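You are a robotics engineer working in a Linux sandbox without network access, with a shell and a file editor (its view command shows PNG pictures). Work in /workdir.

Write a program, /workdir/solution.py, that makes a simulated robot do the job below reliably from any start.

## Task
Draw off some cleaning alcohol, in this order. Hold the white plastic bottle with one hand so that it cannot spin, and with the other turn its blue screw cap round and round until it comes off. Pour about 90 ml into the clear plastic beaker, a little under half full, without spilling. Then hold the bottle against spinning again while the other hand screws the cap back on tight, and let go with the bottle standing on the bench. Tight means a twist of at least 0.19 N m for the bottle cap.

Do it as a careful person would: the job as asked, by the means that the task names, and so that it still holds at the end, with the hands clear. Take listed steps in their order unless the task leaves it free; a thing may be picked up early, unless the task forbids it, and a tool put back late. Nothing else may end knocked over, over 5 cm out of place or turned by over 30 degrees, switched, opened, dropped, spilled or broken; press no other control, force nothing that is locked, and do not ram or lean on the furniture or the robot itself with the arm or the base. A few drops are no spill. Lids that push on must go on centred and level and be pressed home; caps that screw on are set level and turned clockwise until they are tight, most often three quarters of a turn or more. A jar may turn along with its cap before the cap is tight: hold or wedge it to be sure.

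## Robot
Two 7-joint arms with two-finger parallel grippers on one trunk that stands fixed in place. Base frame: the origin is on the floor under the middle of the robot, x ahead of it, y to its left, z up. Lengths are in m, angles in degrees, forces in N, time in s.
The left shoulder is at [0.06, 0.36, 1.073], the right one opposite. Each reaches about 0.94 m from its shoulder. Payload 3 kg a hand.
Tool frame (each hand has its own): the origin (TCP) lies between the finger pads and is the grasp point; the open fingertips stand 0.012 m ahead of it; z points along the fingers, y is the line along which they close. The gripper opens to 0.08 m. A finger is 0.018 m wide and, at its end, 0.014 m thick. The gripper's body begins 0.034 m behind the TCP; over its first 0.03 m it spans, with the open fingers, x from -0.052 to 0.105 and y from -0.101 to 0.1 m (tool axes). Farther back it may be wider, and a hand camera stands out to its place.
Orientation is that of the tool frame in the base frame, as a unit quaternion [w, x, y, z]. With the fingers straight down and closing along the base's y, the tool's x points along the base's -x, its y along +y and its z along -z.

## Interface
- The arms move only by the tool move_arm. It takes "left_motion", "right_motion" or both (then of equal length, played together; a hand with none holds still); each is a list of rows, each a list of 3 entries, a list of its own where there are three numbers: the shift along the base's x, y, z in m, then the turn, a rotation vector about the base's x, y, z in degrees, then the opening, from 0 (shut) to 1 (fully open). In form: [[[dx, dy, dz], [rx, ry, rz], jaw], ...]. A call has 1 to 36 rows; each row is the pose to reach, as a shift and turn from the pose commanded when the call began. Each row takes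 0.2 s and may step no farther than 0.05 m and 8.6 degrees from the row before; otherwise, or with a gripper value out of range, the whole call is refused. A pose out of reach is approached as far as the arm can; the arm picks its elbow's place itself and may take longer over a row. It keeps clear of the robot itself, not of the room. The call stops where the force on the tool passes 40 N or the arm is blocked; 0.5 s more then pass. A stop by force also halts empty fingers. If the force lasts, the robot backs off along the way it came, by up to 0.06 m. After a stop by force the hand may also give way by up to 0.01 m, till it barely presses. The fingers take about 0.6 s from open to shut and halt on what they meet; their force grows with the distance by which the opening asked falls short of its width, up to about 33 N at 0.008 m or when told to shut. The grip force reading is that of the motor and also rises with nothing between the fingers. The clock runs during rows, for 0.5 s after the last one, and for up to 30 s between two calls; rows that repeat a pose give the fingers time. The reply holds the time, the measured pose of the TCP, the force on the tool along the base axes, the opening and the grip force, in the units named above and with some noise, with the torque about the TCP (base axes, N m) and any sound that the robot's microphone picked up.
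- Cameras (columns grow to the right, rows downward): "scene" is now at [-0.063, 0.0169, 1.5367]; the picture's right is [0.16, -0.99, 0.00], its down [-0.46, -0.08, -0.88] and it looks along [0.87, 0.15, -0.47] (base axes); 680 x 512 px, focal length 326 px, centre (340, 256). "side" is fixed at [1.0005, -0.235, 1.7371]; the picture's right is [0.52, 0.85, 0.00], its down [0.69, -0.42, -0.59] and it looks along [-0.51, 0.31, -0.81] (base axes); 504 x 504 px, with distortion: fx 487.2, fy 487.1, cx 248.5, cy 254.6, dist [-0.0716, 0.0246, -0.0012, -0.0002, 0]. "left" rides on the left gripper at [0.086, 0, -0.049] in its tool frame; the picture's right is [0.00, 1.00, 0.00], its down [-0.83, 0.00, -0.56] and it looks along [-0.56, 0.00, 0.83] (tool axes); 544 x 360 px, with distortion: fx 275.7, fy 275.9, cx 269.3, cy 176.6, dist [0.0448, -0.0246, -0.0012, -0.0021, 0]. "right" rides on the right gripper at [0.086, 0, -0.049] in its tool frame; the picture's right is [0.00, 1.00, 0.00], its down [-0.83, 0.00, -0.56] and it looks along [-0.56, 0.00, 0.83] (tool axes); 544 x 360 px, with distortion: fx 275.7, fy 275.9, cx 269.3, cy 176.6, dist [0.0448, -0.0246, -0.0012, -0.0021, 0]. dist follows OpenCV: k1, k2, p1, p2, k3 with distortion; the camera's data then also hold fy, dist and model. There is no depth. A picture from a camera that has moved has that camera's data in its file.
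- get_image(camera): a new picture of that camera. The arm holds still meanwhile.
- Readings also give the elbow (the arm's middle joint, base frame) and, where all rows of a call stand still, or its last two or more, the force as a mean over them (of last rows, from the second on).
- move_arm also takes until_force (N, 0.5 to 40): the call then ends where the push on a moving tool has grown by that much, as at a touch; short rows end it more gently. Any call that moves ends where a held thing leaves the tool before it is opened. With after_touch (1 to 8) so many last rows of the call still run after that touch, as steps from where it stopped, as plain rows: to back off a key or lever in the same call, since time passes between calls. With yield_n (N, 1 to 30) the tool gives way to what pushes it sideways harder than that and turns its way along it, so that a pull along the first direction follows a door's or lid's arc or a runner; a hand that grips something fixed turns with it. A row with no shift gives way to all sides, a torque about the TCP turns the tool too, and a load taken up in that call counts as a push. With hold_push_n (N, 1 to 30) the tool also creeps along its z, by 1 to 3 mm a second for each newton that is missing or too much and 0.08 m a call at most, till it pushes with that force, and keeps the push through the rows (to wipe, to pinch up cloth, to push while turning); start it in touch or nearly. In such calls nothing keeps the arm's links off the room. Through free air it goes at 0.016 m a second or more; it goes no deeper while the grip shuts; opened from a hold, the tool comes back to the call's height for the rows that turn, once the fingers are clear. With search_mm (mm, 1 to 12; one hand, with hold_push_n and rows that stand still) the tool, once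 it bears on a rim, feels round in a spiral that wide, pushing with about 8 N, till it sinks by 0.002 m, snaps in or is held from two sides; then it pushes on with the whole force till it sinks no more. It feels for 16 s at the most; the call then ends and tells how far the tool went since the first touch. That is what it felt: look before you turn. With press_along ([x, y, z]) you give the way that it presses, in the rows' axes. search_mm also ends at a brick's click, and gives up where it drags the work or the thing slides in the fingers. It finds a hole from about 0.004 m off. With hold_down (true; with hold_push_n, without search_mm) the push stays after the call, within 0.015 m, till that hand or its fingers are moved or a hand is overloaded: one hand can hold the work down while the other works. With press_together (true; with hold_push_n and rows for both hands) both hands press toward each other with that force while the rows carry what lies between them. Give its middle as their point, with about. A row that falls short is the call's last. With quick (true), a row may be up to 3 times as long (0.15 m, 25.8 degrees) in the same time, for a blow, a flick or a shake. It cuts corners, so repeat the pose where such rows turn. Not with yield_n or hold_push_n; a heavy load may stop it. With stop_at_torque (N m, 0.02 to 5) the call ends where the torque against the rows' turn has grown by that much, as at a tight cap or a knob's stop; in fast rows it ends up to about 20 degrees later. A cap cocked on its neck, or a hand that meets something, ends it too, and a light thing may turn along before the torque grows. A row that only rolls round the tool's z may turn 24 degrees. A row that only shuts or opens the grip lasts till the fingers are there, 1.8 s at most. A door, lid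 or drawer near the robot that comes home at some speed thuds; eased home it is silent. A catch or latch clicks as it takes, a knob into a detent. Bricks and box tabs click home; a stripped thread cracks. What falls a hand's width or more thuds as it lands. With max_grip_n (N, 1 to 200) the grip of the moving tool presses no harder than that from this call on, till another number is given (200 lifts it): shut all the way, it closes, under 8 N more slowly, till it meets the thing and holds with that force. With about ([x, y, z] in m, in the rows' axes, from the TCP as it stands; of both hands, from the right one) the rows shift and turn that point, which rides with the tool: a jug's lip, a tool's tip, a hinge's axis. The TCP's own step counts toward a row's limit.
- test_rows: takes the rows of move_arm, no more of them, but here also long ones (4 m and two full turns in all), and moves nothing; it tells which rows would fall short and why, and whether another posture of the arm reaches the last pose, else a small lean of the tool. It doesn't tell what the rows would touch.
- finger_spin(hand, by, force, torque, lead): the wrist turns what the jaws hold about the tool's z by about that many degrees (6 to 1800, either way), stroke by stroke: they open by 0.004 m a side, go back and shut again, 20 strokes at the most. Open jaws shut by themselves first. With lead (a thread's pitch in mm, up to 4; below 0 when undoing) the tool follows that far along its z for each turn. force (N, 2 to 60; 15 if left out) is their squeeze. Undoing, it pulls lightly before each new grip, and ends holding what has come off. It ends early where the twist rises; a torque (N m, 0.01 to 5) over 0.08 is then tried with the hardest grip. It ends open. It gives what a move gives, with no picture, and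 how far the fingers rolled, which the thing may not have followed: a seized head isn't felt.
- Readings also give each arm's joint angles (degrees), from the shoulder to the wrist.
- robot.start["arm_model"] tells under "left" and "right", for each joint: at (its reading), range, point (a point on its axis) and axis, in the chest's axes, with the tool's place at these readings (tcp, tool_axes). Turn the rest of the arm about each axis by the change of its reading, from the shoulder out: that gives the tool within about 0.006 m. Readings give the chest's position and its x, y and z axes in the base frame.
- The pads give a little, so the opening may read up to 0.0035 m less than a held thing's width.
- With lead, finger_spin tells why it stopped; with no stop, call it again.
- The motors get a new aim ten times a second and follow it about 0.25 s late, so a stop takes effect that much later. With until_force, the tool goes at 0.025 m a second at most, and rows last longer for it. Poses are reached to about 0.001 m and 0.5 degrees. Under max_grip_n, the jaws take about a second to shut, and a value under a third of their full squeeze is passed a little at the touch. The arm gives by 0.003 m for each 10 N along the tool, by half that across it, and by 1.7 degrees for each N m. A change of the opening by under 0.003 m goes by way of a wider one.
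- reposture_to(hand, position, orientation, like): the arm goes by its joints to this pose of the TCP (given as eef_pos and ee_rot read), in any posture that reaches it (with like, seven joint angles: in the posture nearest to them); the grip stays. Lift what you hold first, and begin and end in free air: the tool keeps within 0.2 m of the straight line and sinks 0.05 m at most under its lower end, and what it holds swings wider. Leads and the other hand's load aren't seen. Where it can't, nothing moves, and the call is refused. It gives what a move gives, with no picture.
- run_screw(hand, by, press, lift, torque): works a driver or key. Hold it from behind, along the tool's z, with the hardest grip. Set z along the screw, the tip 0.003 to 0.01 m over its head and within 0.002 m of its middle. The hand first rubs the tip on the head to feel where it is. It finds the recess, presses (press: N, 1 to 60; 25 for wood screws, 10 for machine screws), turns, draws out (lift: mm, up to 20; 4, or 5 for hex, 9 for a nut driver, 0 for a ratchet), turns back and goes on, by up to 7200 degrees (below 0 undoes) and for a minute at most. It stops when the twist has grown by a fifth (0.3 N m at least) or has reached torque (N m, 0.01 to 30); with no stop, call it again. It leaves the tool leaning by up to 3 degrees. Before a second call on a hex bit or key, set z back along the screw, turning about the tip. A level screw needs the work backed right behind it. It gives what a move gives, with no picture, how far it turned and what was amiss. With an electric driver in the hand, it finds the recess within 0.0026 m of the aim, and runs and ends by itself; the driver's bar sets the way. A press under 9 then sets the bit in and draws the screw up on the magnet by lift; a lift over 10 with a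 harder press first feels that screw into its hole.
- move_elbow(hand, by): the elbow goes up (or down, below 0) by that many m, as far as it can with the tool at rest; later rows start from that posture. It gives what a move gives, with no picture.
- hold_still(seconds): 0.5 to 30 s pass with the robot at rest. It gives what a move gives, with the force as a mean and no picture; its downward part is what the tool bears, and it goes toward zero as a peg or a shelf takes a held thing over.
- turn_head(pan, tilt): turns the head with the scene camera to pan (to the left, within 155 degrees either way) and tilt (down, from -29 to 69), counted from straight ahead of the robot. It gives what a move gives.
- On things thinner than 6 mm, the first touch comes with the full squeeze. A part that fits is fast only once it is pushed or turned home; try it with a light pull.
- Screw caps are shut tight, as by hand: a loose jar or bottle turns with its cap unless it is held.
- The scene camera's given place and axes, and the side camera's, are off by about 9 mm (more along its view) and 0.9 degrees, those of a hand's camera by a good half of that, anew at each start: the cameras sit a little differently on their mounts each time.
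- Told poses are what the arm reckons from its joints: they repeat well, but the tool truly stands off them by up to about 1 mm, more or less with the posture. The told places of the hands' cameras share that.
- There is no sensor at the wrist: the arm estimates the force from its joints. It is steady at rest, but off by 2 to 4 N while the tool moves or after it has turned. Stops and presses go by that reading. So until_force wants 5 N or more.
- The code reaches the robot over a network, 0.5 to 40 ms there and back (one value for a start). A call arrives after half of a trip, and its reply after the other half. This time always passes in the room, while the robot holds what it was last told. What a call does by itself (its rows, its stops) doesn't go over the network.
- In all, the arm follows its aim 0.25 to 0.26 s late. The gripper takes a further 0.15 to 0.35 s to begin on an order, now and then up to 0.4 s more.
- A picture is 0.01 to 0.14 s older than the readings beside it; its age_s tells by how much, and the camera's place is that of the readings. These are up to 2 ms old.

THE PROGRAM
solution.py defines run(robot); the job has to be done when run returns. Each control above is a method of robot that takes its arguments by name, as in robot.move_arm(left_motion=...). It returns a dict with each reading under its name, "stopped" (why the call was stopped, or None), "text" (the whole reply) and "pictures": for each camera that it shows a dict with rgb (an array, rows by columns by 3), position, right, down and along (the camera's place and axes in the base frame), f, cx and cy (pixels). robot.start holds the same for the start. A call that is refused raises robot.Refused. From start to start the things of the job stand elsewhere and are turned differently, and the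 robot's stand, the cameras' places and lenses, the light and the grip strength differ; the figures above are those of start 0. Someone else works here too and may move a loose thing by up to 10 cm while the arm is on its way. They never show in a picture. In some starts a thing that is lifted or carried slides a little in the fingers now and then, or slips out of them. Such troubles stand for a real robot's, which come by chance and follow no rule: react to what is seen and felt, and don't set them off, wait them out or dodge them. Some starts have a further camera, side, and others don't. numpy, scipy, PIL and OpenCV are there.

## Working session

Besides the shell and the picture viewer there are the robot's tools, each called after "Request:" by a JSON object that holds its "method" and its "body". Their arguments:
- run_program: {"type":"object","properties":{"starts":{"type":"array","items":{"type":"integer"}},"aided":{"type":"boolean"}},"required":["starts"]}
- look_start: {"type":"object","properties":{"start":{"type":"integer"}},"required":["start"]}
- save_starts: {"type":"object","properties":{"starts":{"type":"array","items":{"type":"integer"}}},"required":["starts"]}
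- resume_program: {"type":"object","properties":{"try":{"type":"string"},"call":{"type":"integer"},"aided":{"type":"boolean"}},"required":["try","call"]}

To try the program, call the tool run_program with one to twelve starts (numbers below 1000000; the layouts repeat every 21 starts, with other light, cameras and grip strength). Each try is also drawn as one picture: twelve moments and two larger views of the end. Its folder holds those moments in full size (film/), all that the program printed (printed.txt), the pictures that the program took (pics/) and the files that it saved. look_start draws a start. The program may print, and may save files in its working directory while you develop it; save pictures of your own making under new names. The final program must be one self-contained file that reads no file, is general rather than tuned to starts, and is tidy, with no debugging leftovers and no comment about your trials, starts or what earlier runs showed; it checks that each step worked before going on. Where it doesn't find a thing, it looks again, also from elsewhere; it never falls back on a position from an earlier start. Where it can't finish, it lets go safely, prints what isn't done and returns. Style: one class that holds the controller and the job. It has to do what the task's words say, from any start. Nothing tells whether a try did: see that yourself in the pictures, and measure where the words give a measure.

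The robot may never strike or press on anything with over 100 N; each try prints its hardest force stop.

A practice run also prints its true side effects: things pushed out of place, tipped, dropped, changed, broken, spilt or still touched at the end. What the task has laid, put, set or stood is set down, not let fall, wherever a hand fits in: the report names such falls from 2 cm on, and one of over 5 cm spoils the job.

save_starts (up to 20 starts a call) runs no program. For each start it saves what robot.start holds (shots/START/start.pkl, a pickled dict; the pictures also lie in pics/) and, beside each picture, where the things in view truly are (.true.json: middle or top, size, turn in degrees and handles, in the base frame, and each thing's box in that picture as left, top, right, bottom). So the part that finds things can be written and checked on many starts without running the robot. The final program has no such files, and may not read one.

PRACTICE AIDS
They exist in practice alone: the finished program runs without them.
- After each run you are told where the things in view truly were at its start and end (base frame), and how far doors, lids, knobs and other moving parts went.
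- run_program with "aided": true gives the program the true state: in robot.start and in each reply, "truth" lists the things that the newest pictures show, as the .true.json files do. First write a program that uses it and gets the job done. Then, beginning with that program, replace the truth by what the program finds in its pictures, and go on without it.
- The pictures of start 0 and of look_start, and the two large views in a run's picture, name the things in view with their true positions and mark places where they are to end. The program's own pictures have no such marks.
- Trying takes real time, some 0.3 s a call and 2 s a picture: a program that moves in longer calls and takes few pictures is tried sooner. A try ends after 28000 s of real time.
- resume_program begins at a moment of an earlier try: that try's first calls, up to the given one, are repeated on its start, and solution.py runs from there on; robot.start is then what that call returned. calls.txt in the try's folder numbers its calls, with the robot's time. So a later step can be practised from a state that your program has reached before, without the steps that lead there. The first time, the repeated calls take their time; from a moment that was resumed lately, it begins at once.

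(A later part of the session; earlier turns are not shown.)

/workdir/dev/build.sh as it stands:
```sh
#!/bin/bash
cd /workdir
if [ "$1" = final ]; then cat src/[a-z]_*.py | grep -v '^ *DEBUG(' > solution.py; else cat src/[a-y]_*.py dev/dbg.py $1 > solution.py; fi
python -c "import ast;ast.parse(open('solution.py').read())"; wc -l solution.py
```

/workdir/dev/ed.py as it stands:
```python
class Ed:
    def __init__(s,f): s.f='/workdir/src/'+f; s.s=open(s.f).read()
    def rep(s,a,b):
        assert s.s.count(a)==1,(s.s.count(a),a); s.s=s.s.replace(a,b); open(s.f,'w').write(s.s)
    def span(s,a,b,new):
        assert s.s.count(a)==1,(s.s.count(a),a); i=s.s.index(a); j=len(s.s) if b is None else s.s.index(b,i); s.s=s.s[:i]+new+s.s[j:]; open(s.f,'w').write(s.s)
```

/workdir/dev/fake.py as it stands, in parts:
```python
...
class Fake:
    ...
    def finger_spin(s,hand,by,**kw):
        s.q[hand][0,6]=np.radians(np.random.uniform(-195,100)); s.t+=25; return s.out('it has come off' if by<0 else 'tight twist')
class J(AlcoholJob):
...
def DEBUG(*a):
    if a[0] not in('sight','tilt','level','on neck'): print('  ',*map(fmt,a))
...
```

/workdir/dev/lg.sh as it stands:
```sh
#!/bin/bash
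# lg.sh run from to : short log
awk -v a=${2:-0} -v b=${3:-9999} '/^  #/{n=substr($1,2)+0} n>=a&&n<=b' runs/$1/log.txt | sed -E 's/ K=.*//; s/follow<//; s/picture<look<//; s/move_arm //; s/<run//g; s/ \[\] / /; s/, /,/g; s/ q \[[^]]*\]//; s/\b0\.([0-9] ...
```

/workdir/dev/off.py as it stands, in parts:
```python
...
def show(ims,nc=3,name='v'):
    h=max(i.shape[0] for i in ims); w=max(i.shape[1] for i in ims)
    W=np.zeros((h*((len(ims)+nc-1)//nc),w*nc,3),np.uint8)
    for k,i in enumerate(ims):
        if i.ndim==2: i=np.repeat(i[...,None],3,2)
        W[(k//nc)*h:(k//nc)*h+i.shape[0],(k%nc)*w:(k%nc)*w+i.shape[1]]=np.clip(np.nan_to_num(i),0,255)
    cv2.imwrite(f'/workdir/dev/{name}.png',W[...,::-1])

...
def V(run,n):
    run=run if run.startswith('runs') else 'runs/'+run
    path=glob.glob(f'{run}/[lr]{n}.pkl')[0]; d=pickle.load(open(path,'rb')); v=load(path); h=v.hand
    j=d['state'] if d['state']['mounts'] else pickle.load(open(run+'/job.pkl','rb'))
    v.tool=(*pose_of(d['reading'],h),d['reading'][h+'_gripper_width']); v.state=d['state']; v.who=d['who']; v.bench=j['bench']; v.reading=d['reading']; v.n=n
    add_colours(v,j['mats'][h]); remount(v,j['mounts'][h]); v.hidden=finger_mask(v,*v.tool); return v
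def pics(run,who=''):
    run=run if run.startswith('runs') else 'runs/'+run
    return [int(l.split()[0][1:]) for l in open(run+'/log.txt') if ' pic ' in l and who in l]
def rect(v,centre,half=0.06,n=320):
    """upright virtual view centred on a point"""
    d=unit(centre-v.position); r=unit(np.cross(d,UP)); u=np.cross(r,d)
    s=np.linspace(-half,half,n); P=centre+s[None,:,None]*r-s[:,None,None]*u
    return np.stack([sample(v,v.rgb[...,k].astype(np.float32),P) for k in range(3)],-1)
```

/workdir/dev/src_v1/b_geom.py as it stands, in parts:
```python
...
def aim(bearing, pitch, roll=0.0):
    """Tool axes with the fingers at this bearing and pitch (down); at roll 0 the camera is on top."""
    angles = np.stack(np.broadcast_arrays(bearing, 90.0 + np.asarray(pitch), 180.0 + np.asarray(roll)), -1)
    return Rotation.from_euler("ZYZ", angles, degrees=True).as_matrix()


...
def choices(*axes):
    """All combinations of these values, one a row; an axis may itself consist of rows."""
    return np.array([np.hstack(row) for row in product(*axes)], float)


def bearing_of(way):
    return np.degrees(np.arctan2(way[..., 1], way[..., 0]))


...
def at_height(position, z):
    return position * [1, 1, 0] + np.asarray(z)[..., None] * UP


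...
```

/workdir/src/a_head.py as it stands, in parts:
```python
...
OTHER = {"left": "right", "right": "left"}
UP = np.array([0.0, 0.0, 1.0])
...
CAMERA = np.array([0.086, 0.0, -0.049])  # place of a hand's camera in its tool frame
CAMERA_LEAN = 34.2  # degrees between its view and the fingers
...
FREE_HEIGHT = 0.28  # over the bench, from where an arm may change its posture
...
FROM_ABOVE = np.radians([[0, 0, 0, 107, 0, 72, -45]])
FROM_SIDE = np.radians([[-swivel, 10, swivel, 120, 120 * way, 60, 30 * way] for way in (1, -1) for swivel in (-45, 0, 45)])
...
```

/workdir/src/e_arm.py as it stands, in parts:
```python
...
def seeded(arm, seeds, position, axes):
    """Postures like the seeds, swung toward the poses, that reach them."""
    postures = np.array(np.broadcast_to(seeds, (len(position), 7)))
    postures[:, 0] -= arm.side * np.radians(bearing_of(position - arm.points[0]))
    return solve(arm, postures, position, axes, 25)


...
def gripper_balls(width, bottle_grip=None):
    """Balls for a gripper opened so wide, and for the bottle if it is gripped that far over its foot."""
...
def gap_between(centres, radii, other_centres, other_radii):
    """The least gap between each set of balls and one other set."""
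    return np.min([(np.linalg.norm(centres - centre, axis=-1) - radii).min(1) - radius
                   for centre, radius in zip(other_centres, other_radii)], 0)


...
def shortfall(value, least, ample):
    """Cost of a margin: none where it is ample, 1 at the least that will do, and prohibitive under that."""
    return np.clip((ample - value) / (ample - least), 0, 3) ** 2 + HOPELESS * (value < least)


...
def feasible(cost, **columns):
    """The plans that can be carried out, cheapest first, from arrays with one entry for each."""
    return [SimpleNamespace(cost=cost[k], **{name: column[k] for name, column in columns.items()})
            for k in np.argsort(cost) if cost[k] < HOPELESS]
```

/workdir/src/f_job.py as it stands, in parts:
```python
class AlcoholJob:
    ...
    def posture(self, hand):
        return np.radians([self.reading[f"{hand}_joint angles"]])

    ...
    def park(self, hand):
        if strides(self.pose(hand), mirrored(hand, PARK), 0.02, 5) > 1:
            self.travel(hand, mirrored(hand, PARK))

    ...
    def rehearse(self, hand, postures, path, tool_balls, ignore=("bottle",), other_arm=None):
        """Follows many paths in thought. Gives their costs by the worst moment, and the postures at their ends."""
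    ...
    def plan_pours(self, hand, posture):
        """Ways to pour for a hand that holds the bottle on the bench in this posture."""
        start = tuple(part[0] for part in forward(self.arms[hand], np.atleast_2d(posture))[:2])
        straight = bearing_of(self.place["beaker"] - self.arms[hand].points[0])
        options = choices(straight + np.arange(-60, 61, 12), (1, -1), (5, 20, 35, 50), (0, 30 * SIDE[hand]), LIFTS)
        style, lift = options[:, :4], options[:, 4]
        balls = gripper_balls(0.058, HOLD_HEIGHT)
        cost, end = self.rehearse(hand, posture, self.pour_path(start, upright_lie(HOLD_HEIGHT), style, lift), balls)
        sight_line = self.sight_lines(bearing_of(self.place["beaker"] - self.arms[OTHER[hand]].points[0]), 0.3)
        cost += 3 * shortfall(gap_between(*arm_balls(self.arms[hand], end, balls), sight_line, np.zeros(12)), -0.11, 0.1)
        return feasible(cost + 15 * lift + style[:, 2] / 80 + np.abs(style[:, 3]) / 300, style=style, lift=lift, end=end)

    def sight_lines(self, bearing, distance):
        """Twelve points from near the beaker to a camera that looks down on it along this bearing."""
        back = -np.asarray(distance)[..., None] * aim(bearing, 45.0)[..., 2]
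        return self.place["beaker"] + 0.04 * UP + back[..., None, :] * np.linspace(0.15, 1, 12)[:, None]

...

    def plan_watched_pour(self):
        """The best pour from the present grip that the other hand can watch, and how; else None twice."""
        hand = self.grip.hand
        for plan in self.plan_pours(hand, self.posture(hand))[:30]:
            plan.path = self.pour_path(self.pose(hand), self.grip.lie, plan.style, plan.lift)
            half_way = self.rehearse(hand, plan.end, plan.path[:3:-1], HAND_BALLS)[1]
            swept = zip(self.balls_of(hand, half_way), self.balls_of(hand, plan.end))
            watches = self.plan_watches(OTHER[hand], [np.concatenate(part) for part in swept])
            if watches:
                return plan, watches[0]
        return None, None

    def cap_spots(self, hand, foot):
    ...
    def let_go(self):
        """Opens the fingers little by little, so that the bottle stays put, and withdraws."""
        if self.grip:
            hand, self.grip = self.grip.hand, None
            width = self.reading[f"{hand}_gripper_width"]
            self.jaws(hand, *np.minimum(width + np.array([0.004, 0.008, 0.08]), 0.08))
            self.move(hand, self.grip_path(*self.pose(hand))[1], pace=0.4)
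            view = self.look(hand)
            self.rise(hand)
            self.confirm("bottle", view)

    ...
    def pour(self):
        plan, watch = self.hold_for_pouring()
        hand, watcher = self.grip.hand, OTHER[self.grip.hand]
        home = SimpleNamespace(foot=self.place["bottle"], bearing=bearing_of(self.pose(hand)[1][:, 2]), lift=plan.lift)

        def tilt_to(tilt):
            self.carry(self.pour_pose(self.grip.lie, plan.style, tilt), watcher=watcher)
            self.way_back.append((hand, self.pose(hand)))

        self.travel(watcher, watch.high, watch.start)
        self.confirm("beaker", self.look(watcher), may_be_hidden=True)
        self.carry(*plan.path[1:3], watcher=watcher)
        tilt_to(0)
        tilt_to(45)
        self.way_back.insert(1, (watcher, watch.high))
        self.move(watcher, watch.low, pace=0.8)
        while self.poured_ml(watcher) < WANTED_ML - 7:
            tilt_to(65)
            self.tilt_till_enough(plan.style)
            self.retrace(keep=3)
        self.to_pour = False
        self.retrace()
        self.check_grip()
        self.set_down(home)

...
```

```bash
cd /workdir && cat > dev/p.py <<'EOF'
exec(open('/workdir/dev/ed.py').read())
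e=Ed('f_job.py')
e.span('    def sight_lines(','    def plan_watched_pour','''    def sight_lines(self, bearing, distance, slope):
        """Twelve points from near the beaker to a camera that looks down on it along this bearing and slope."""
        back = -np.asarray(distance)[..., None] * aim(bearing, slope)[..., 2]
        return self.place["beaker"] + 0.04 * UP + back[..., None, :] * np.linspace(0.15, 1, 12)[:, None]

    def plan_watches(self, hand, other_arm):
        """Poses from which this hand's camera sees the beaker's wall past the other arm, and poses high above them."""
        arm = self.arms[hand]
        holds = [(CAMERA_LEAN - 4, 180, *FROM_ABOVE[0])] + [(4 - CAMERA_LEAN, 0, *seed) for seed in FROM_SIDE]
        options = choices(bearing_of(self.place["beaker"] - arm.points[0]) + np.arange(-60, 61, 15),
                          (0.2, 0.25, 0.3, 0.36), (45, 35), holds)
        bearing, distance, slope, lean, roll = options[:, :5].T
        lines, axes = self.sight_lines(bearing, distance, slope), aim(bearing, slope + lean, roll)
        far = self.sight_lines(bearing, 0.42, slope)[:, -1] - axes @ CAMERA
        path = [(at_height(far, self.bench + FREE_HEIGHT), axes), (lines[:, -1] - axes @ CAMERA, axes)]
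        start = seeded(arm, options[:, 5:], *path[0])
        cost, _ = self.rehearse(hand, start, path, gripper_balls(0.08), (), other_arm)
        cost += shortfall(gap_between(lines, np.zeros(12), *other_arm), 0.018, 0.05)
        return feasible(cost + 4 * distance + (45 - slope) / 10 + 0.3 * (roll == 0),
                        high=list(zip(*path[0])), low=list(zip(*path[1])), start=start)

''')
e.rep("self.arms[OTHER[hand]].points[0]), 0.3)","self.arms[OTHER[hand]].points[0]), 0.3, 45)")
e.rep('''            hand, self.grip = self.grip.hand, None
''','''            self.park(OTHER[self.grip.hand])
            hand, self.grip = self.grip.hand, None
''')
e.rep('''        hand, watcher = self.grip.hand, OTHER[self.grip.hand]
''','''        hand, watcher = self.grip.hand, OTHER[self.grip.hand]
        DEBUG("pour", plan, "watch", watch.cost, watch.low[0], np.degrees(watch.start).round())
''')
EOF
python dev/p.py; sed -i "s/'tight twist'/'torque asked'/" dev/fake.py
(python dev/fake.py 0 1 2 3 4 6 > /tmp/f1 2>&1 & python dev/fake.py 7 8 11 12 16 > /tmp/f2 2>&1; wait); cat /tmp/f1 /tmp/f2 | grep -v -e take -e 'cap spot' -e fetch| sed -E 's/ +/ /g; s/array//g; s/height=0.062//; s/\{.*//' | cut -c1-170
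```

```text
runs/015_start0 
 pour cost=2.15 style=[-42. -1. 5. 0.] lift=0.018 end=[9, 36, 24, 98, -109, 82, -146] watch 3.0 [0.831 0.045 1.023] [-14. 55. 32. 45. 50. 82. 87.]
 cpu 15 sim 300 calls 116 pics 59
runs/015_start1 
 pour cost=2.61 style=[-34. -1. 20. 0.] lift=0.042 end=[2, 43, 22, 81, -102, 57, -162] watch 2.82 [0.858 0.071 1.101] [-12. 44. 32. 65. 58. 56. 84.]
 cpu 16 sim 316 calls 123 pics 62
runs/015_start2 
 pour cost=2.2 style=[-6. -1. 5. 0.] lift=0.018 end=[38, 45, -32, 82, -136, 26, -113] watch 1.91 [0.815 0.13 1.101] [-23. 32. 36. 83. 66. 57. 77.]
 cpu 18 sim 318 calls 124 pics 59
runs/015_start3 
 pour cost=3.98 style=[29. -1. 35. 0.] lift=0.105 end=[18, 59, -9, 54, 51, 18, 32] watch 1.76 [0.844 0.123 1.1 ] [ 33. 42. -47. 74. 106. 84. 78.]
 cpu 19 sim 365 calls 145 pics 72
runs/015_start4 
 pour cost=2.24 style=[36. 1. 20. 0.] lift=0.018 end=[16, 49, -4, 68, -84, 47, -168] watch 3.72 [ 0.858 -0.001 1.024] [ 16. 26. -5. 88. 106. 51. 63.]
 cpu 16 sim 372 calls 146 pics 66
runs/015_start6 
 pour cost=2.13 style=[ 8. -1. 5. 0.] lift=0.018 end=[19, 34, 12, 95, -146, 41, -128] watch 1.02 [0.753 0.16 1.093] [ 3. 21. -0. 75. 15. 81. -81.]
 cpu 12 sim 302 calls 117 pics 53
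runs/015_start11 
 pour cost=2.09 style=[ 7. -1. 5. 0.] lift=0.018 end=[44, 28, -18, 105, -145, 38, -114] watch 1.02 [0.727 0.118 1.094] [ 7. 18. -1. 79. 15. 80. -82.]
 cpu 13 sim 340 calls 134 pics 58
runs/015_start12 
 pour cost=2.28 style=[-43. -1. 20. 0.] lift=0.018 end=[35, 1, -5, 138, -88, 65, -141] watch 1.52 [ 0.662 -0.066 1.128] [ 25. 28. 0. 65. 14. 84. -79.]
 cpu 13 sim 304 calls 117 pics 56
runs/015_start16 
 pour cost=2.59 style=[-38. -1. 20. 0.] lift=0.042 end=[16, 47, -6, 71, -84, 46, -167] watch 3.48 [ 0.861 -0.025 1.024] [ 18. 29. -5. 84. 106. 51. 64.]
 cpu 20 sim 361 calls 142 pics 66
runs/015_start7 
 pour cost=2.27 style=[-15. -1. 5. -30.] lift=0.018 end=[-10, 4, 34, 142, -133, 60, -123] watch 1.03 [ 0.655 -0.06 1.092] [ 22. 22. -0. 74. 15. 81. -81.]
 cpu 18 sim 361 calls 142 pics 68
runs/015_start8 
 pour cost=2.23 style=[-25. -1. 5. 0.] lift=0.018 end=[19, 39, 33, 97, -113, 85, -148] watch 1.84 [0.708 0.222 1.129] [ 2. 12. -1. 88. 15. 78. -83.]
 cpu 13 sim 335 calls 133 pics 61
```

```bash
cd /workdir && cat > dev/p.py <<'EOF'
exec(open('/workdir/dev/ed.py').read())
e=Ed('f_job.py')
e.rep('''        hand = self.grip.hand
        for plan in self.plan_pours(hand, self.posture(hand))[:30]:
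''','''        hand, pairs = self.grip.hand, []
        for plan in self.plan_pours(hand, self.posture(hand))[:40]:
''')
e.rep('''            if watches:
                return plan, watches[0]
        return None, None
''','''            pairs += [(plan, watch) for watch in watches[:1]]
            if len(pairs) == 8:
                break
        return min(pairs, key=lambda pair: pair[0].cost + 0.7 * pair[1].cost, default=(None, None))
''')
EOF
python dev/p.py; dev/build.sh
```

```text
1308 solution.py
```

Request:
{"method": "run_program", "body": {"starts": [1,2,3,4,6,7], "aided": true}}

```text
start 1: the program ran to its end; ended at 402 s after 223 calls; force stops 0; side effects: none; picture: runs/023_start1/film.png
truly, at the start (base frame, m): isopropanol bottle middle [0.637, 0.166, 0.976], turned 14.0 degrees; plastic beaker middle [0.913, -0.151, 0.942], turned 69.0 degrees; bottle cap middle [0.637, 0.166, 1.045], turned 14.0 degrees; parts scale tare button middle [0.662, -0.255, 0.921], slid to -0.0 (shut 0.0, open 0.002)
truly, at the end (base frame, m): isopropanol bottle middle [0.638, 0.167, 0.976], turned 11.0 degrees; plastic beaker middle [0.913, -0.151, 0.942], turned 69.0 degrees; bottle cap middle [0.638, 0.167, 1.046], turned 179.0 degrees; parts scale tare button middle [0.662, -0.255, 0.921], slid to -0.0 (shut 0.0, open 0.002)
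truly, parts that move: parts scale tare button slides from 0 (shut) to 2 (open) mm: -0 at the start, -0 to -0 on the way, -0 at the end; left rework bench drawer slides from 0 (shut) to 415 (open) mm: 0 at the start, 0 to 0 on the way, 0 at the end; right rework bench drawer slides from 0 (shut) to 415 (open) mm: 0 at the start, 0 to 0 on the way, 0 at the end
Done: about 91 ml are in the beaker and the cap is tight.

start 2: the program ran to its end; ended at 407 s after 223 calls; force stops 0; side effects: none; picture: runs/023_start2/film.png
truly, at the start (base frame, m): isopropanol bottle middle [0.73, 0.112, 0.976], turned 101.0 degrees; plastic beaker middle [0.879, -0.091, 0.942], turned 96.0 degrees; bottle cap middle [0.73, 0.112, 1.045], turned 101.0 degrees; parts scale tare button middle [0.662, -0.355, 0.921], slid to -0.0 (shut 0.0, open 0.002); parts scale middle [0.748, -0.3, 0.911], turned -90.0 degrees
truly, at the end (base frame, m): isopropanol bottle middle [0.73, 0.114, 0.976], turned 102.0 degrees; plastic beaker middle [0.879, -0.091, 0.942], turned 96.0 degrees; parts scale tare button middle [0.662, -0.355, 0.921], slid to -0.0 (shut 0.0, open 0.002)
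truly, parts that move: parts scale tare button slides from 0 (shut) to 2 (open) mm: -0 at the start, -0 to -0 on the way, -0 at the end; left rework bench drawer slides from 0 (shut) to 415 (open) mm: 0 at the start, 0 to 0 on the way, 0 at the end
Done: about 88 ml are in the beaker and the cap is tight.

start 3: the program ran to its end; ended at 447 s after 261 calls; force stops 0; side effects: none; picture: runs/023_start3/film.png
truly, at the start (base frame, m): isopropanol bottle middle [0.799, 0.237, 0.976], turned -3.0 degrees; plastic beaker middle [0.909, -0.097, 0.942], turned 120.0 degrees; parts scale tare button middle [0.712, -0.305, 0.921], slid to -0.0 (shut 0.0, open 0.002); bottle cap middle [0.799, 0.237, 1.045], turned -3.0 degrees; parts scale middle [0.798, -0.25, 0.911], turned -90.0 degrees
truly, at the end (base frame, m): isopropanol bottle middle [0.722, 0.202, 0.976], turned -5.0 degrees; plastic beaker middle [0.909, -0.097, 0.942], turned 120.0 degrees; bottle cap middle [0.722, 0.202, 1.046], turned 112.0 degrees
truly, parts that move: parts scale tare button slides from 0 (shut) to 2 (open) mm: -0 at the start, -0 to -0 on the way, -0 at the end; left rework bench drawer slides from 0 (shut) to 415 (open) mm: 0 at the start, 0 to 0 on the way, 0 at the end; right rework bench drawer slides from 0 (shut) to 415 (open) mm: 0 at the start, 0 to 0 on the way, 0 at the end
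Done: about 89 ml are in the beaker and the cap is tight.

start 4: the program ran to its end; ended at 457 s after 251 calls; force stops 0; side effects: none; picture: runs/023_start4/film.png
truly, at the start (base frame, m): isopropanol bottle middle [0.764, 0.064, 0.976], turned -169.0 degrees; plastic beaker middle [0.957, 0.177, 0.942], turned 97.0 degrees; bottle cap middle [0.764, 0.064, 1.045], turned -169.0 degrees
truly, at the end (base frame, m): isopropanol bottle middle [0.68, -0.025, 0.976], turned -168.0 degrees; plastic beaker middle [0.957, 0.177, 0.942], turned 97.0 degrees
truly, parts that move: left rework bench drawer slides from 0 (shut) to 415 (open) mm: 0 at the start, 0 to 0 on the way, 0 at the end; parts scale tare button slides from 0 (shut) to 2 (open) mm: -0 at the start, -0 to -0 on the way, -0 at the end; right rework bench drawer slides from 0 (shut) to 415 (open) mm: 0 at the start, 0 to 0 on the way, 0 at the end
Done: about 87 ml are in the beaker and the cap is tight.

start 6: the program ran to its end; ended at 1571 s after 865 calls; force stops 0; side effects: none; picture: runs/023_start6/film.png
truly, at the start (base frame, m): isopropanol bottle middle [0.669, 0.125, 0.976], turned 94.0 degrees; plastic beaker middle [0.765, 0.079, 0.942], turned -109.0 degrees; bottle cap middle [0.669, 0.125, 1.045], turned 94.0 degrees; parts scale tare button middle [0.712, -0.355, 0.921], slid to -0.0 (shut 0.0, open 0.002); parts scale middle [0.798, -0.3, 0.911], turned -90.0 degrees
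truly, at the end (base frame, m): isopropanol bottle middle [0.653, 0.128, 0.976], turned 104.0 degrees; plastic beaker middle [0.765, 0.079, 0.942], turned -109.0 degrees; parts scale tare button middle [0.712, -0.355, 0.921], slid to -0.0 (shut 0.0, open 0.002)
truly, parts that move: parts scale tare button slides from 0 (shut) to 2 (open) mm: -0 at the start, -0 to -0 on the way, -0 at the end; left rework bench drawer slides from 0 (shut) to 415 (open) mm: 0 at the start, 0 to 0 on the way, 0 at the end
Setback: the left hand didn't get there (stopped in row 13 (left hand): the held thing left the tool; the commanded pose is now the measured one)
Setback: the left hand didn't get there (stopped in row 26 (left hand): the held thing left the tool; the commanded pose is now the measured one)
Setback: the cap didn't go over the neck
Setback: the left hand didn't get there (stopped in row 18 (left hand): the held thing left the tool; the commanded pose is now the measured one)
Setback: the cap didn't go over the neck
Setback: the cap didn't go over the neck
Setback: the cap has slid in the fingers
Setback: the left hand didn't get there (stopped in row 25 (left hand): the held thing left the tool; the commanded pose is now the measured one)
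Setback: the bottle is no longer seen where it was
Setback: the cap didn't go over the neck
Setback: the cap didn't go over the neck
Setback: the left hand didn't get there (stopped in row 25 (left hand): the held thing left the tool; the commanded pose is now the measured one)
Not done: screwing the cap back on tight

start 7: the program ran to its end; ended at 553 s after 310 calls; force stops 0; side effects: none; picture: runs/023_start7/film.png
truly, at the start (base frame, m): isopropanol bottle middle [0.793, -0.026, 0.976], turned -122.0 degrees; plastic beaker middle [0.639, -0.139, 0.942], turned -97.0 degrees; bottle cap middle [0.793, -0.026, 1.045], turned -122.0 degrees; parts scale tare button middle [0.712, -0.355, 0.921], slid to -0.0 (shut 0.0, open 0.002); parts scale middle [0.798, -0.3, 0.911], turned -90.0 degrees
truly, at the end (base frame, m): isopropanol bottle middle [0.674, 0.047, 0.976], turned -125.0 degrees; plastic beaker middle [0.639, -0.139, 0.942], turned -97.0 degrees; parts scale tare button middle [0.712, -0.355, 0.921], slid to -0.0 (shut 0.0, open 0.002)
truly, parts that move: parts scale tare button slides from 0 (shut) to 2 (open) mm: -0 at the start, -0 to -0 on the way, -0 at the end; left rework bench drawer slides from 0 (shut) to 415 (open) mm: 0 at the start, 0 to 0 on the way, 0 at the end
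Setback: the bottle has slid in the fingers
Setback: the bottle has slid in the fingers
Done: about 92 ml are in the beaker and the cap is tight.
```

```bash
cd /workdir; dev/lg.sh 023_start6 0 9999 900 | grep -e SETBACK -e 'left the tool' -e 'set_cap_on' -e 'on neck' -e 'cap rise' -e 'survey cap' -A0 -e 'in hand \[ *-\?[0-9]\?\.' | grep -v -e '^--' -e ' pic ' | sed -E "s/F \[[^]]*\] //; s/stopped in row.*(one'|got\")//; s/B=.* C=/C=/; s/ \(stopped.*//; s/<recap//" | cut -c1-170 | head -90
```

```text
in hand [ 1.1 -.3 19.3] -90.0 .59
  #186 left move<set_cap_on t 330.9 [.6997,.3511,.9331] w .0305 C=[.7,.351,.926]/0
  #187 left move<set_cap_on t 333.8 [.6993,.3504,1.0717] w .0 ['] C=[.698,.35,.91]/0
SETBACK the left hand didn't get there
survey cap [.6976 .3499 .9034] .5999
in hand [ .2 -.5 19.6] -90.0 .71
  #265 left move<set_cap_on t 457.8 [.6979,.3498,.9329] w .0308 C=[.698,.35,.926]/0
  #266 left move<set_cap_on t 463.4 [.6801,.1997,1.0819] w .0 ['heard: thud','] C=[.691,.323,.91]/180
SETBACK the left hand didn't get there
survey cap [.6904 .3219 .9034] .4192
in hand [-1.6 -1.2 21.6] -90.0 .8
  #339 left move<set_cap_on t 579.7 [.6905,.323,.9326] w .0313 C=[.691,.323,.925]/180
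  #340 left move<set_cap_on t 586.4 [.6736,.1168,1.0819] w .0308 C=[.674,.117,1.074]/180
  #341 left move<set_cap_on t 587.4 [.6725,.1178,1.0809] w .0308 C=[.672,.118,1.073]/180
in hand [ 1.9 -1.2 19.5] -94.8 .8
  #343 left move<set_cap_on t 588.9 [.6763,.1168,1.0693] w .0308 C=[.676,.117,1.062]/180
  #344 left touch_down<set_cap_on t 591.5 [.6762,.1169,1.0657] w .0308 ["] C=[.676,.117,1.058]/180
  #345 left set_cap_on t 608.6 [.677,.1235,1.0655] w .0308 ['the left tool went since the first touch: [.0008,.0063,-.0001]'] C=[.677,.123,1.058]/180
on neck [.0006 .0062 .015 ]
  #346 left move<set_cap_on t 610.2 [.6778,.1234,1.0767] w .0308 C=[.678,.124,1.069]/180
  #347 left move<set_cap_on t 611.1 [.6767,.1235,1.0814] w .0308 C=[.677,.124,1.074]/180
SETBACK the cap didn't go over the neck
  #348 left move<lay_cap_aside<clear_hands t 616.5 [.7002,.325,1.0815] w .0 ['heard: thud','] C=[.699,.312,.91]/180
SETBACK the left hand didn't get there
survey cap [.6981 .3115 .9034] .5919
in hand [-.6 -.3 20.6] -90.0 .79
  #421 left move<set_cap_on t 735.5 [.6989,.3116,.9331] w .0305 C=[.699,.312,.925]/180
  #422 left move<set_cap_on t 742.2 [.6714,.1167,1.0814] w .0305 C=[.672,.117,1.073]/180
in hand [-5.2 -.2 24.4] -85.9 .75
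  #424 left move<set_cap_on t 743.5 [.6716,.1208,1.0754] w .0305 C=[.672,.121,1.067]/180
  #425 left touch_down<set_cap_on t 747.4 [.6723,.1209,1.0664] w .0305 ["] C=[.672,.121,1.058]/180
  #426 left set_cap_on t 764.5 [.6725,.1267,1.0661] w .0305 ['the left tool went since the first touch: [.0008,.0061,-.0001]'] C=[.672,.127,1.058]/180
on neck [.0006 .0058 .0097]
  #427 left move<set_cap_on t 765.9 [.6733,.1282,1.0759] w .0305 C=[.673,.128,1.068]/179
  #428 left move<set_cap_on t 766.8 [.6724,.1267,1.0817] w .0305 C=[.672,.127,1.074]/180
SETBACK the cap didn't go over the neck
survey cap [.7243 .3247 .9034] .5532
in hand [-1.5 -.5 21.3] -90.0 .79
  #509 left move<set_cap_on t 900.3 [.7259,.3248,.9323] w .0308 C=[.725,.325,.925]/180
  #510 left move<set_cap_on t 907.3 [.6713,.1155,1.0817] w .0305 C=[.671,.115,1.074]/180
in hand [ .9 -.9 20.2] -93.3 .8
  #512 left move<set_cap_on t 908.8 [.6736,.1161,1.0705] w .0305 C=[.673,.116,1.063]/180
  #513 left touch_down<set_cap_on t 911.6 [.6732,.1162,1.0658] w .0305 ["] C=[.673,.116,1.058]/180
  #514 left set_cap_on t 928.7 [.6793,.1154,1.0656] w .0305 ['the left tool went since the first touch: [.0059,-.0013,-.0001]'] C=[.679,.115,1.058]/180
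on neck [ .0056 -.0006  .0141]
  #515 left move<set_cap_on t 930.2 [.6784,.1132,1.0769] w .0305 C=[.678,.113,1.069]/180
  #516 left move<set_cap_on t 931.2 [.6796,.1157,1.0814] w .0305 C=[.679,.116,1.074]/180
SETBACK the cap didn't go over the neck
survey cap [.6997 .3746 .9034] .3558
in hand [-2.3 -.3 22.3] -90.0 .76
  #600 left move<set_cap_on t 1074.0 [.7001,.3744,.9333] w .0305 C=[.7,.375,.926]/180
  #601 left move<set_cap_on t 1081.8 [.6709,.1147,1.0813] w .0305 C=[.671,.115,1.074]/180
in hand [ 2.2 -.6 19.4] -95.8 .77
SETBACK the cap has slid in the fingers
survey cap [.7001 .3491 .9034] .6125
in hand [-.7 -1.1 19.8] -90.0 .8
  #681 left move<set_cap_on t 1218.5 [.701,.3488,.9338] w .0308 C=[.701,.349,.926]/180
  #682 left move<set_cap_on t 1219.5 [.7,.3491,.9327] w .0308 C=[.7,.349,.925]/180
  #683 left move<set_cap_on t 1225.0 [.6841,.2197,1.0817] w .0 ['heard: thud','] C=[.693,.293,.91]/180
SETBACK the left hand didn't get there
SETBACK the bottle is no longer seen where it was
survey cap [.6927 .2919 .9034] .5641
in hand [-.9 -.9 22. ] -90.0 .77
  #752 left move<set_cap_on t 1337.6 [.6934,.2928,.9335] w .0302 C=[.693,.293,.926]/180
  #753 left move<set_cap_on t 1344.0 [.6543,.1266,1.0812] w .0302 C=[.654,.126,1.073]/180
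in hand [-.2 -.9 21.8] -91.1 .78
  #755 left move<set_cap_on t 1345.5 [.6545,.1281,1.0718] w .0302 C=[.654,.128,1.064]/180
  #756 left touch_down<set_cap_on t 1348.4 [.6542,.1284,1.0663] w .0302 ["] C=[.654,.128,1.058]/180
  #757 left set_cap_on t 1365.6 [.6606,.1261,1.066] w .0302 ['the left tool went since the first touch: [.006,-.0022,.0]'] C=[.66,.126,1.058]/180
on neck [ .0064 -.0015  .0136]
  #758 left move<set_cap_on t 1366.9 [.6596,.1247,1.0769] w .0305 C=[.659,.125,1.069]/180
  #759 left move<set_cap_on t 1367.9 [.6604,.1263,1.081] w .0305 C=[.661,.126,1.073]/180
SETBACK the cap didn't go over the neck
survey cap [.6987 .3993 .9034] .5709
in hand [ .3 -.5 19.5] -90.0 .8
  #841 left move<set_cap_on t 1508.5 [.6998,.3991,.9332] w .0308 C=[.699,.4,.926]/180
  #842 left move<set_cap_on t 1516.2 [.654,.1266,1.0813] w .0308 C=[.654,.127,1.074]/180
  #843 left move<set_cap_on t 1517.0 [.6541,.1268,1.0813] w .0308 C=[.654,.127,1.074]/180
in hand [-.2 -.7 19.7] -89.0 .8
  #845 left move<set_cap_on t 1518.5 [.6534,.128,1.0718] w .0308 C=[.653,.128,1.064]/180
  #846 left move<set_cap_on t 1519.4 [.6547,.1262,1.0721] w .0308 C=[.654,.127,1.064]/180
  #847 left touch_down<set_cap_on t 1522.3 [.654,.1268,1.0657] w .0308 ["] C=[.654,.127,1.058]/180
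  #848 left set_cap_on t 1539.4 [.66,.1254,1.0656] w .0308 ['the left tool went since the first touch: [.0058,-.0014,.0]'] C=[.66,.126,1.058]/180
on neck [ .006  -.0017  .0128]
  #849 left move<set_cap_on t 1541.0 [.6587,.1241,1.0766] w .0308 C=[.658,.125,1.069]/180
  #850 left move<set_cap_on t 1541.9 [.6604,.1253,1.0819] w .0308 C=[.66,.126,1.074]/180
SETBACK the cap didn't go over the neck
  #851 left move<lay_cap_aside<clear_hands t 1548.3 [.7212,.3386,1.0816] w .0 ['heard: thud','] C=[.713,.306,.91]/180
SETBACK the left hand didn't get there
```

```bash
cd /workdir && dev/lg.sh 023_start6 683 700 200 | grep -v reposture; cat > dev/t.py <<'EOF'
exec(open('/workdir/dev/off.py').read())
ims=[]
for run,k in(('023_start6',15),('023_start1',3),('023_start2',3),('023_start3',3)):
  for n in [n for n in pics(run,'pick_up_cap') if n not in pics(run,'see_in')][:k]:
    v=V(run,n); c=np.array(v.truth['bottle cap']['centre']); ims.append(rect(v,c,0.028,180)*1.5)
show(ims,6)
EOF
python dev/t.py
```

```text
  #683 left move<set_cap_on<recap t 1225.0 [.6841,.2197,1.0817] F [1.3,-5.7,1.8] w .0 ['heard: thud','stopped in row 25 (left hand): the held thing left the tool; the commanded pose is now the measure
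SETBACK the left hand didn't get there (stopped in row 25 (left hand): the held thing left the tool; the commanded pose is now the measured one)
  #684 left jaws<clear_hands t 1226.7 [.6846,.2217,1.0812] F [2.9,-5.5,.4] w .0799 B=[.671,.116,.976]/1 C=[.693,.293,.91]/180
  #685 left move<rise<travel t 1228.9 [.6843,.2219,1.1836] F [1.6,-6.8,-.1] w .0799 B=[.671,.116,.976]/1 C=[.693,.293,.91]/180
  #687 right jaws<let_go<clear_hands t 1232.7 [.67,.1171,.9656] F [-.3,.2,-.8] w .0599 B=[.667,.118,.976]/1 C=[.693,.293,.91]/180
  #688 right jaws<let_go<clear_hands t 1234.1 [.67,.1171,.9656] F [-.4,.1,-.4] w .064 B=[.667,.12,.976]/1 C=[.693,.293,.91]/180
  #689 right jaws<let_go<clear_hands t 1235.3 [.67,.117,.9655] F [-.1,.1,-.5] w .0799 B=[.667,.128,.976]/1 C=[.693,.293,.91]/180
  #690 right move<let_go<clear_hands t 1238.0 [.5857,.1272,.9657] F [1.0,-.6,.1] w .0799 B=[.654,.13,.976]/0 C=[.693,.293,.91]/180
  #691 pic right let_go<clear_hands B=[.654,.13,.976]/0 C=[.693,.293,.91]/180
  #692 right move<rise<let_go t 1241.0 [.5861,.1267,1.1832] F [.4,-.3,-.6] w .0799 B=[.654,.13,.976]/0 C=[.693,.293,.91]/180
confirm bottle [.6512 .1299 .9034] .4368
confirm wide bottle [.6513 .1298 .9034] .4379
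SETBACK the bottle is no longer seen where it was
  #693 left jaws<clear_hands t 1242.1 [.4197,.3999,1.2498] F [2.8,-6.8,.6] w .0799 B=[.654,.13,.976]/0 C=[.693,.293,.91]/180
  #694 right jaws<clear_hands t 1243.1 [.586,.1268,1.183] F [.4,-.6,-.8] w .0799 B=[.654,.13,.976]/0 C=[.693,.293,.91]/180
  #699 pic left picture<survey B=[.654,.13,.976]/0 C=[.693,.293,.91]/180
  #700 left move<survey t 1254.4 [.6197,.1606,1.2095] F [2.7,-2.6,1.7] w .0799 B=[.654,.13,.976]/0 C=[.693,.293,.91]/180Traceback (most recent call last):
  File "/workdir/dev/t.py", line 5, in <module>
    v=V(run,n); c=np.array(v.truth['bottle cap']['centre']); ims.append(rect(v,c,0.028,180)*1.5)
                           ~~~~~~~^^^^^^^^^^^^^^
KeyError: 'bottle cap'
```

View /workdir/dev/v.png

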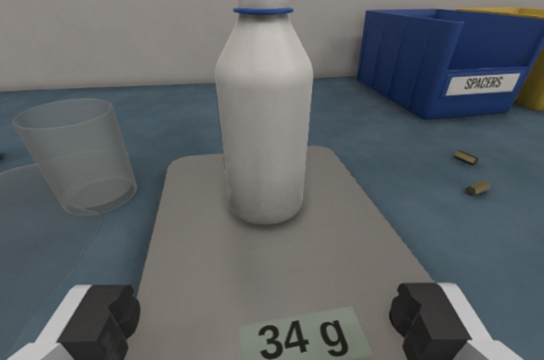

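```bash
cd /workdir && ls . src dev runs | head -150 && wc -l src/*.py && cat src/a_head.py
```

```text
.:
dev
pics
runs
shots
solution.py
src
start0

dev:
base.py
build.sh
dbg.py
e1.py
e10.py
e11.py
e2.py
e3.py
e4.py
e5.py
e6.py
e7.py
e8.py
e9.py
ed.py
fake.py
fitik.py
lg.sh
lv.py
m0.png
m1.png
mont.py
off.py
p.py
src_v1
summ.py
t.py
t1.py
t2.py
t3.py
t4.py
v.png
x1.py
x2.py
x3.py
x4.py

runs:
003_start0
004_start12
005_start12
006_start12
007_start12
008_start12
009_start0
009_start1
009_start12
009_start21
009_start22
009_start33
009_start42
009_start43
009_start54
009_start63
009_start64
009_start75
010_start9
011_start64
012_start0
012_start21
012_start33
012_start43
012_start64
013_start43
014_start12
014_start15
014_start16
014_start20
014_start3
014_start4
014_start5
014_start6
014_start9
015_start0
015_start1
015_start11
015_start12
015_start16
015_start2
015_start29
015_start3
015_start4
015_start6
015_start7
015_start8
016_start12
017_start0
017_start12
018_start0
018_start12
019_start0
019_start1
020_start0
021_start0
022_start0
023_start1
023_start2
023_start3
023_start4
023_start6
023_start7

src:
a_head.py
b_geom.py
c_vision.py
d_fit.py
e_arm.py
f_job.py
z_run.py
   67 src/a_head.py
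   49 src/b_geom.py
  138 src/c_vision.py
  155 src/d_fit.py
  115 src/e_arm.py
  737 src/f_job.py
    4 src/z_run.py
 1265 total
"""Draw off 90 ml of cleaning alcohol: uncap the bottle, pour into the beaker, cap it again."""
from contextlib import suppress
from itertools import combinations, product
from types import SimpleNamespace

import cv2
import numpy as np
from scipy import ndimage, optimize
from scipy.spatial.transform import Rotation

SIDE = {"left": 1, "right": -1}
OTHER = {"left": "right", "right": "left"}
UP = np.array([0.0, 0.0, 1.0])
AREA = ((0.42, 1.16), (-0.56, 0.56))  # x and y ranges of the bench that the arms can work on
USUAL_BENCH = 0.9  # height assumed until it is measured
CELL = 0.005  # mesh of the bench map
FLAT, TALL = 0.024, 0.10  # heights allowed for the other things on the bench
CAMERA = np.array([0.086, 0.0, -0.049])  # place of a hand's camera in its tool frame
CAMERA_LEAN = 34.2  # degrees between its view and the fingers

# The things are solids of revolution. Each part is a convex profile of (radius, height)
# pairs, with the colour measure in which it stands out.
BODY = ("white", [(0, 0), (0.025, 0), (0.029, 0.005), (0.029, 0.099), (0.0275, 0.105), (0.0135, 0.1265)])
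RING = ("blue", [(0, 0.129), (0.0157, 0.129), (0.016, 0.1297), (0.0158, 0.1306)])
CAP = ("blue", [(0, 0), (0.016, 0), (0.016, 0.015), (0.015, 0.016), (0, 0.016)])
CAP_SEAT = 0.1347  # height of the shut cap's lower edge
CAP_ON = ("blue", [(r, h + CAP_SEAT) for r, h in CAP[1]])
BEAKER = ("haze", [(0, 0), (0.030, 0), (0.031, 0.080), (0, 0.080)])
BOTTLE_HEIGHT, RING_HEIGHT = 0.148, 0.130
BEAKER_BORE, BEAKER_FLOOR, ML_PER_METRE = 0.029, 0.0132, 2790
THINGS = {"bottle": SimpleNamespace(part=BODY, radius=0.029, height=0.152, least_score=0.2),
          "beaker": SimpleNamespace(part=BEAKER, radius=0.033, height=0.081, least_score=0.2),
          "cap": SimpleNamespace(part=CAP, radius=0.017, height=0.017, least_score=0.35)}
THREAD_PITCH_MM = 3.0
WANTED_ML = 90.0
ML_PER_DEGREE = 9.7  # what leaves the bottle as it is tilted further
TIGHT_NM = 0.30

HOLD_HEIGHT = 0.062  # of the grip on the bottle; keeps that hand's camera under the turning hand
CAP_GRIP = 0.0135  # of the TCP over the cap's lower edge
CAP_LIE = np.array([0, 0, CAP_GRIP + CAP_SEAT - RING_HEIGHT, -np.pi / 2])  # of a bottle thought under the held cap
POUR_HEIGHT = 0.121  # of the TCP over the bench while pouring
SIGHT_HEIGHT = 0.21  # of the TCP over the bench for sighting the cap or the neck
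CAP_CARRY = 0.178  # of the TCP over the bench with the loose cap
REACH_FROM_ABOVE = 0.735  # from a shoulder along the bench, with the fingers straight down
FREE_HEIGHT = 0.28  # over the bench, from where an arm may change its posture
LIFTS = (0.018, 0.042, 0.105)  # heights at which the bottle may be carried
STAND_OFF = 0.085  # of the TCP from the bottle before it goes in

# Balls (x, y, z, radius in the tool frame) that stand for the gripper's body, its camera and the last link.
HAND_BALLS = np.array(
    [(0, y, -0.060, 0.026) for y in (-0.075, -0.045, -0.015, 0.015, 0.045, 0.075)]
    + [(0, y, -0.082, 0.030) for y in (-0.072, -0.035, 0.035, 0.072)]
    + [(0, y, -0.050, 0.016) for y in (-0.087, 0.087)]
    + [(0, y, -0.128, 0.030) for y in (-0.06, 0.06)]
    + [(0.093, 0, -0.060, 0.025), (0.052, 0, -0.070, 0.016), (-0.030, 0, -0.080, 0.024)]
    + [(0, 0, z, 0.048) for z in (-0.125, -0.165, -0.205, -0.245)])
# Postures (degrees) from which poses are solved: hand from above, and from the side with either wrist.
FROM_ABOVE = np.radians([[0, 0, 0, 107, 0, 72, -45]])
FROM_SIDE = np.radians([[-swivel, 10, swivel, 120, 120 * way, 60, 30 * way] for way in (1, -1) for swivel in (-45, 0, 45)])
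# Poses of the left hand for looking over the bench (x, y, z, bearing, pitch, roll); the right one mirrors them.
SURVEY = [(0.52, 0.22, 1.22, -15, 88, -180), (0.62, 0.16, 1.21, -25, 80, -140), (0.72, 0.21, 1.20, -5, 75, -80),
          (0.80, 0.28, 1.20, 0, 48, -20), (0.74, 0.15, 1.20, -15, 50, 0)]
SURVEY_SHIFTS = np.array([(0, 0, 0), (-0.04, 0.04, 0.03), (-0.03, -0.04, 0.05)])  # for looking again from elsewhere
PARK = (0.42, 0.40, 1.25, 0, 90, -150)
HOPELESS = 1000.0  # cost of a move that cannot be made
ATTEMPTS = 12
```

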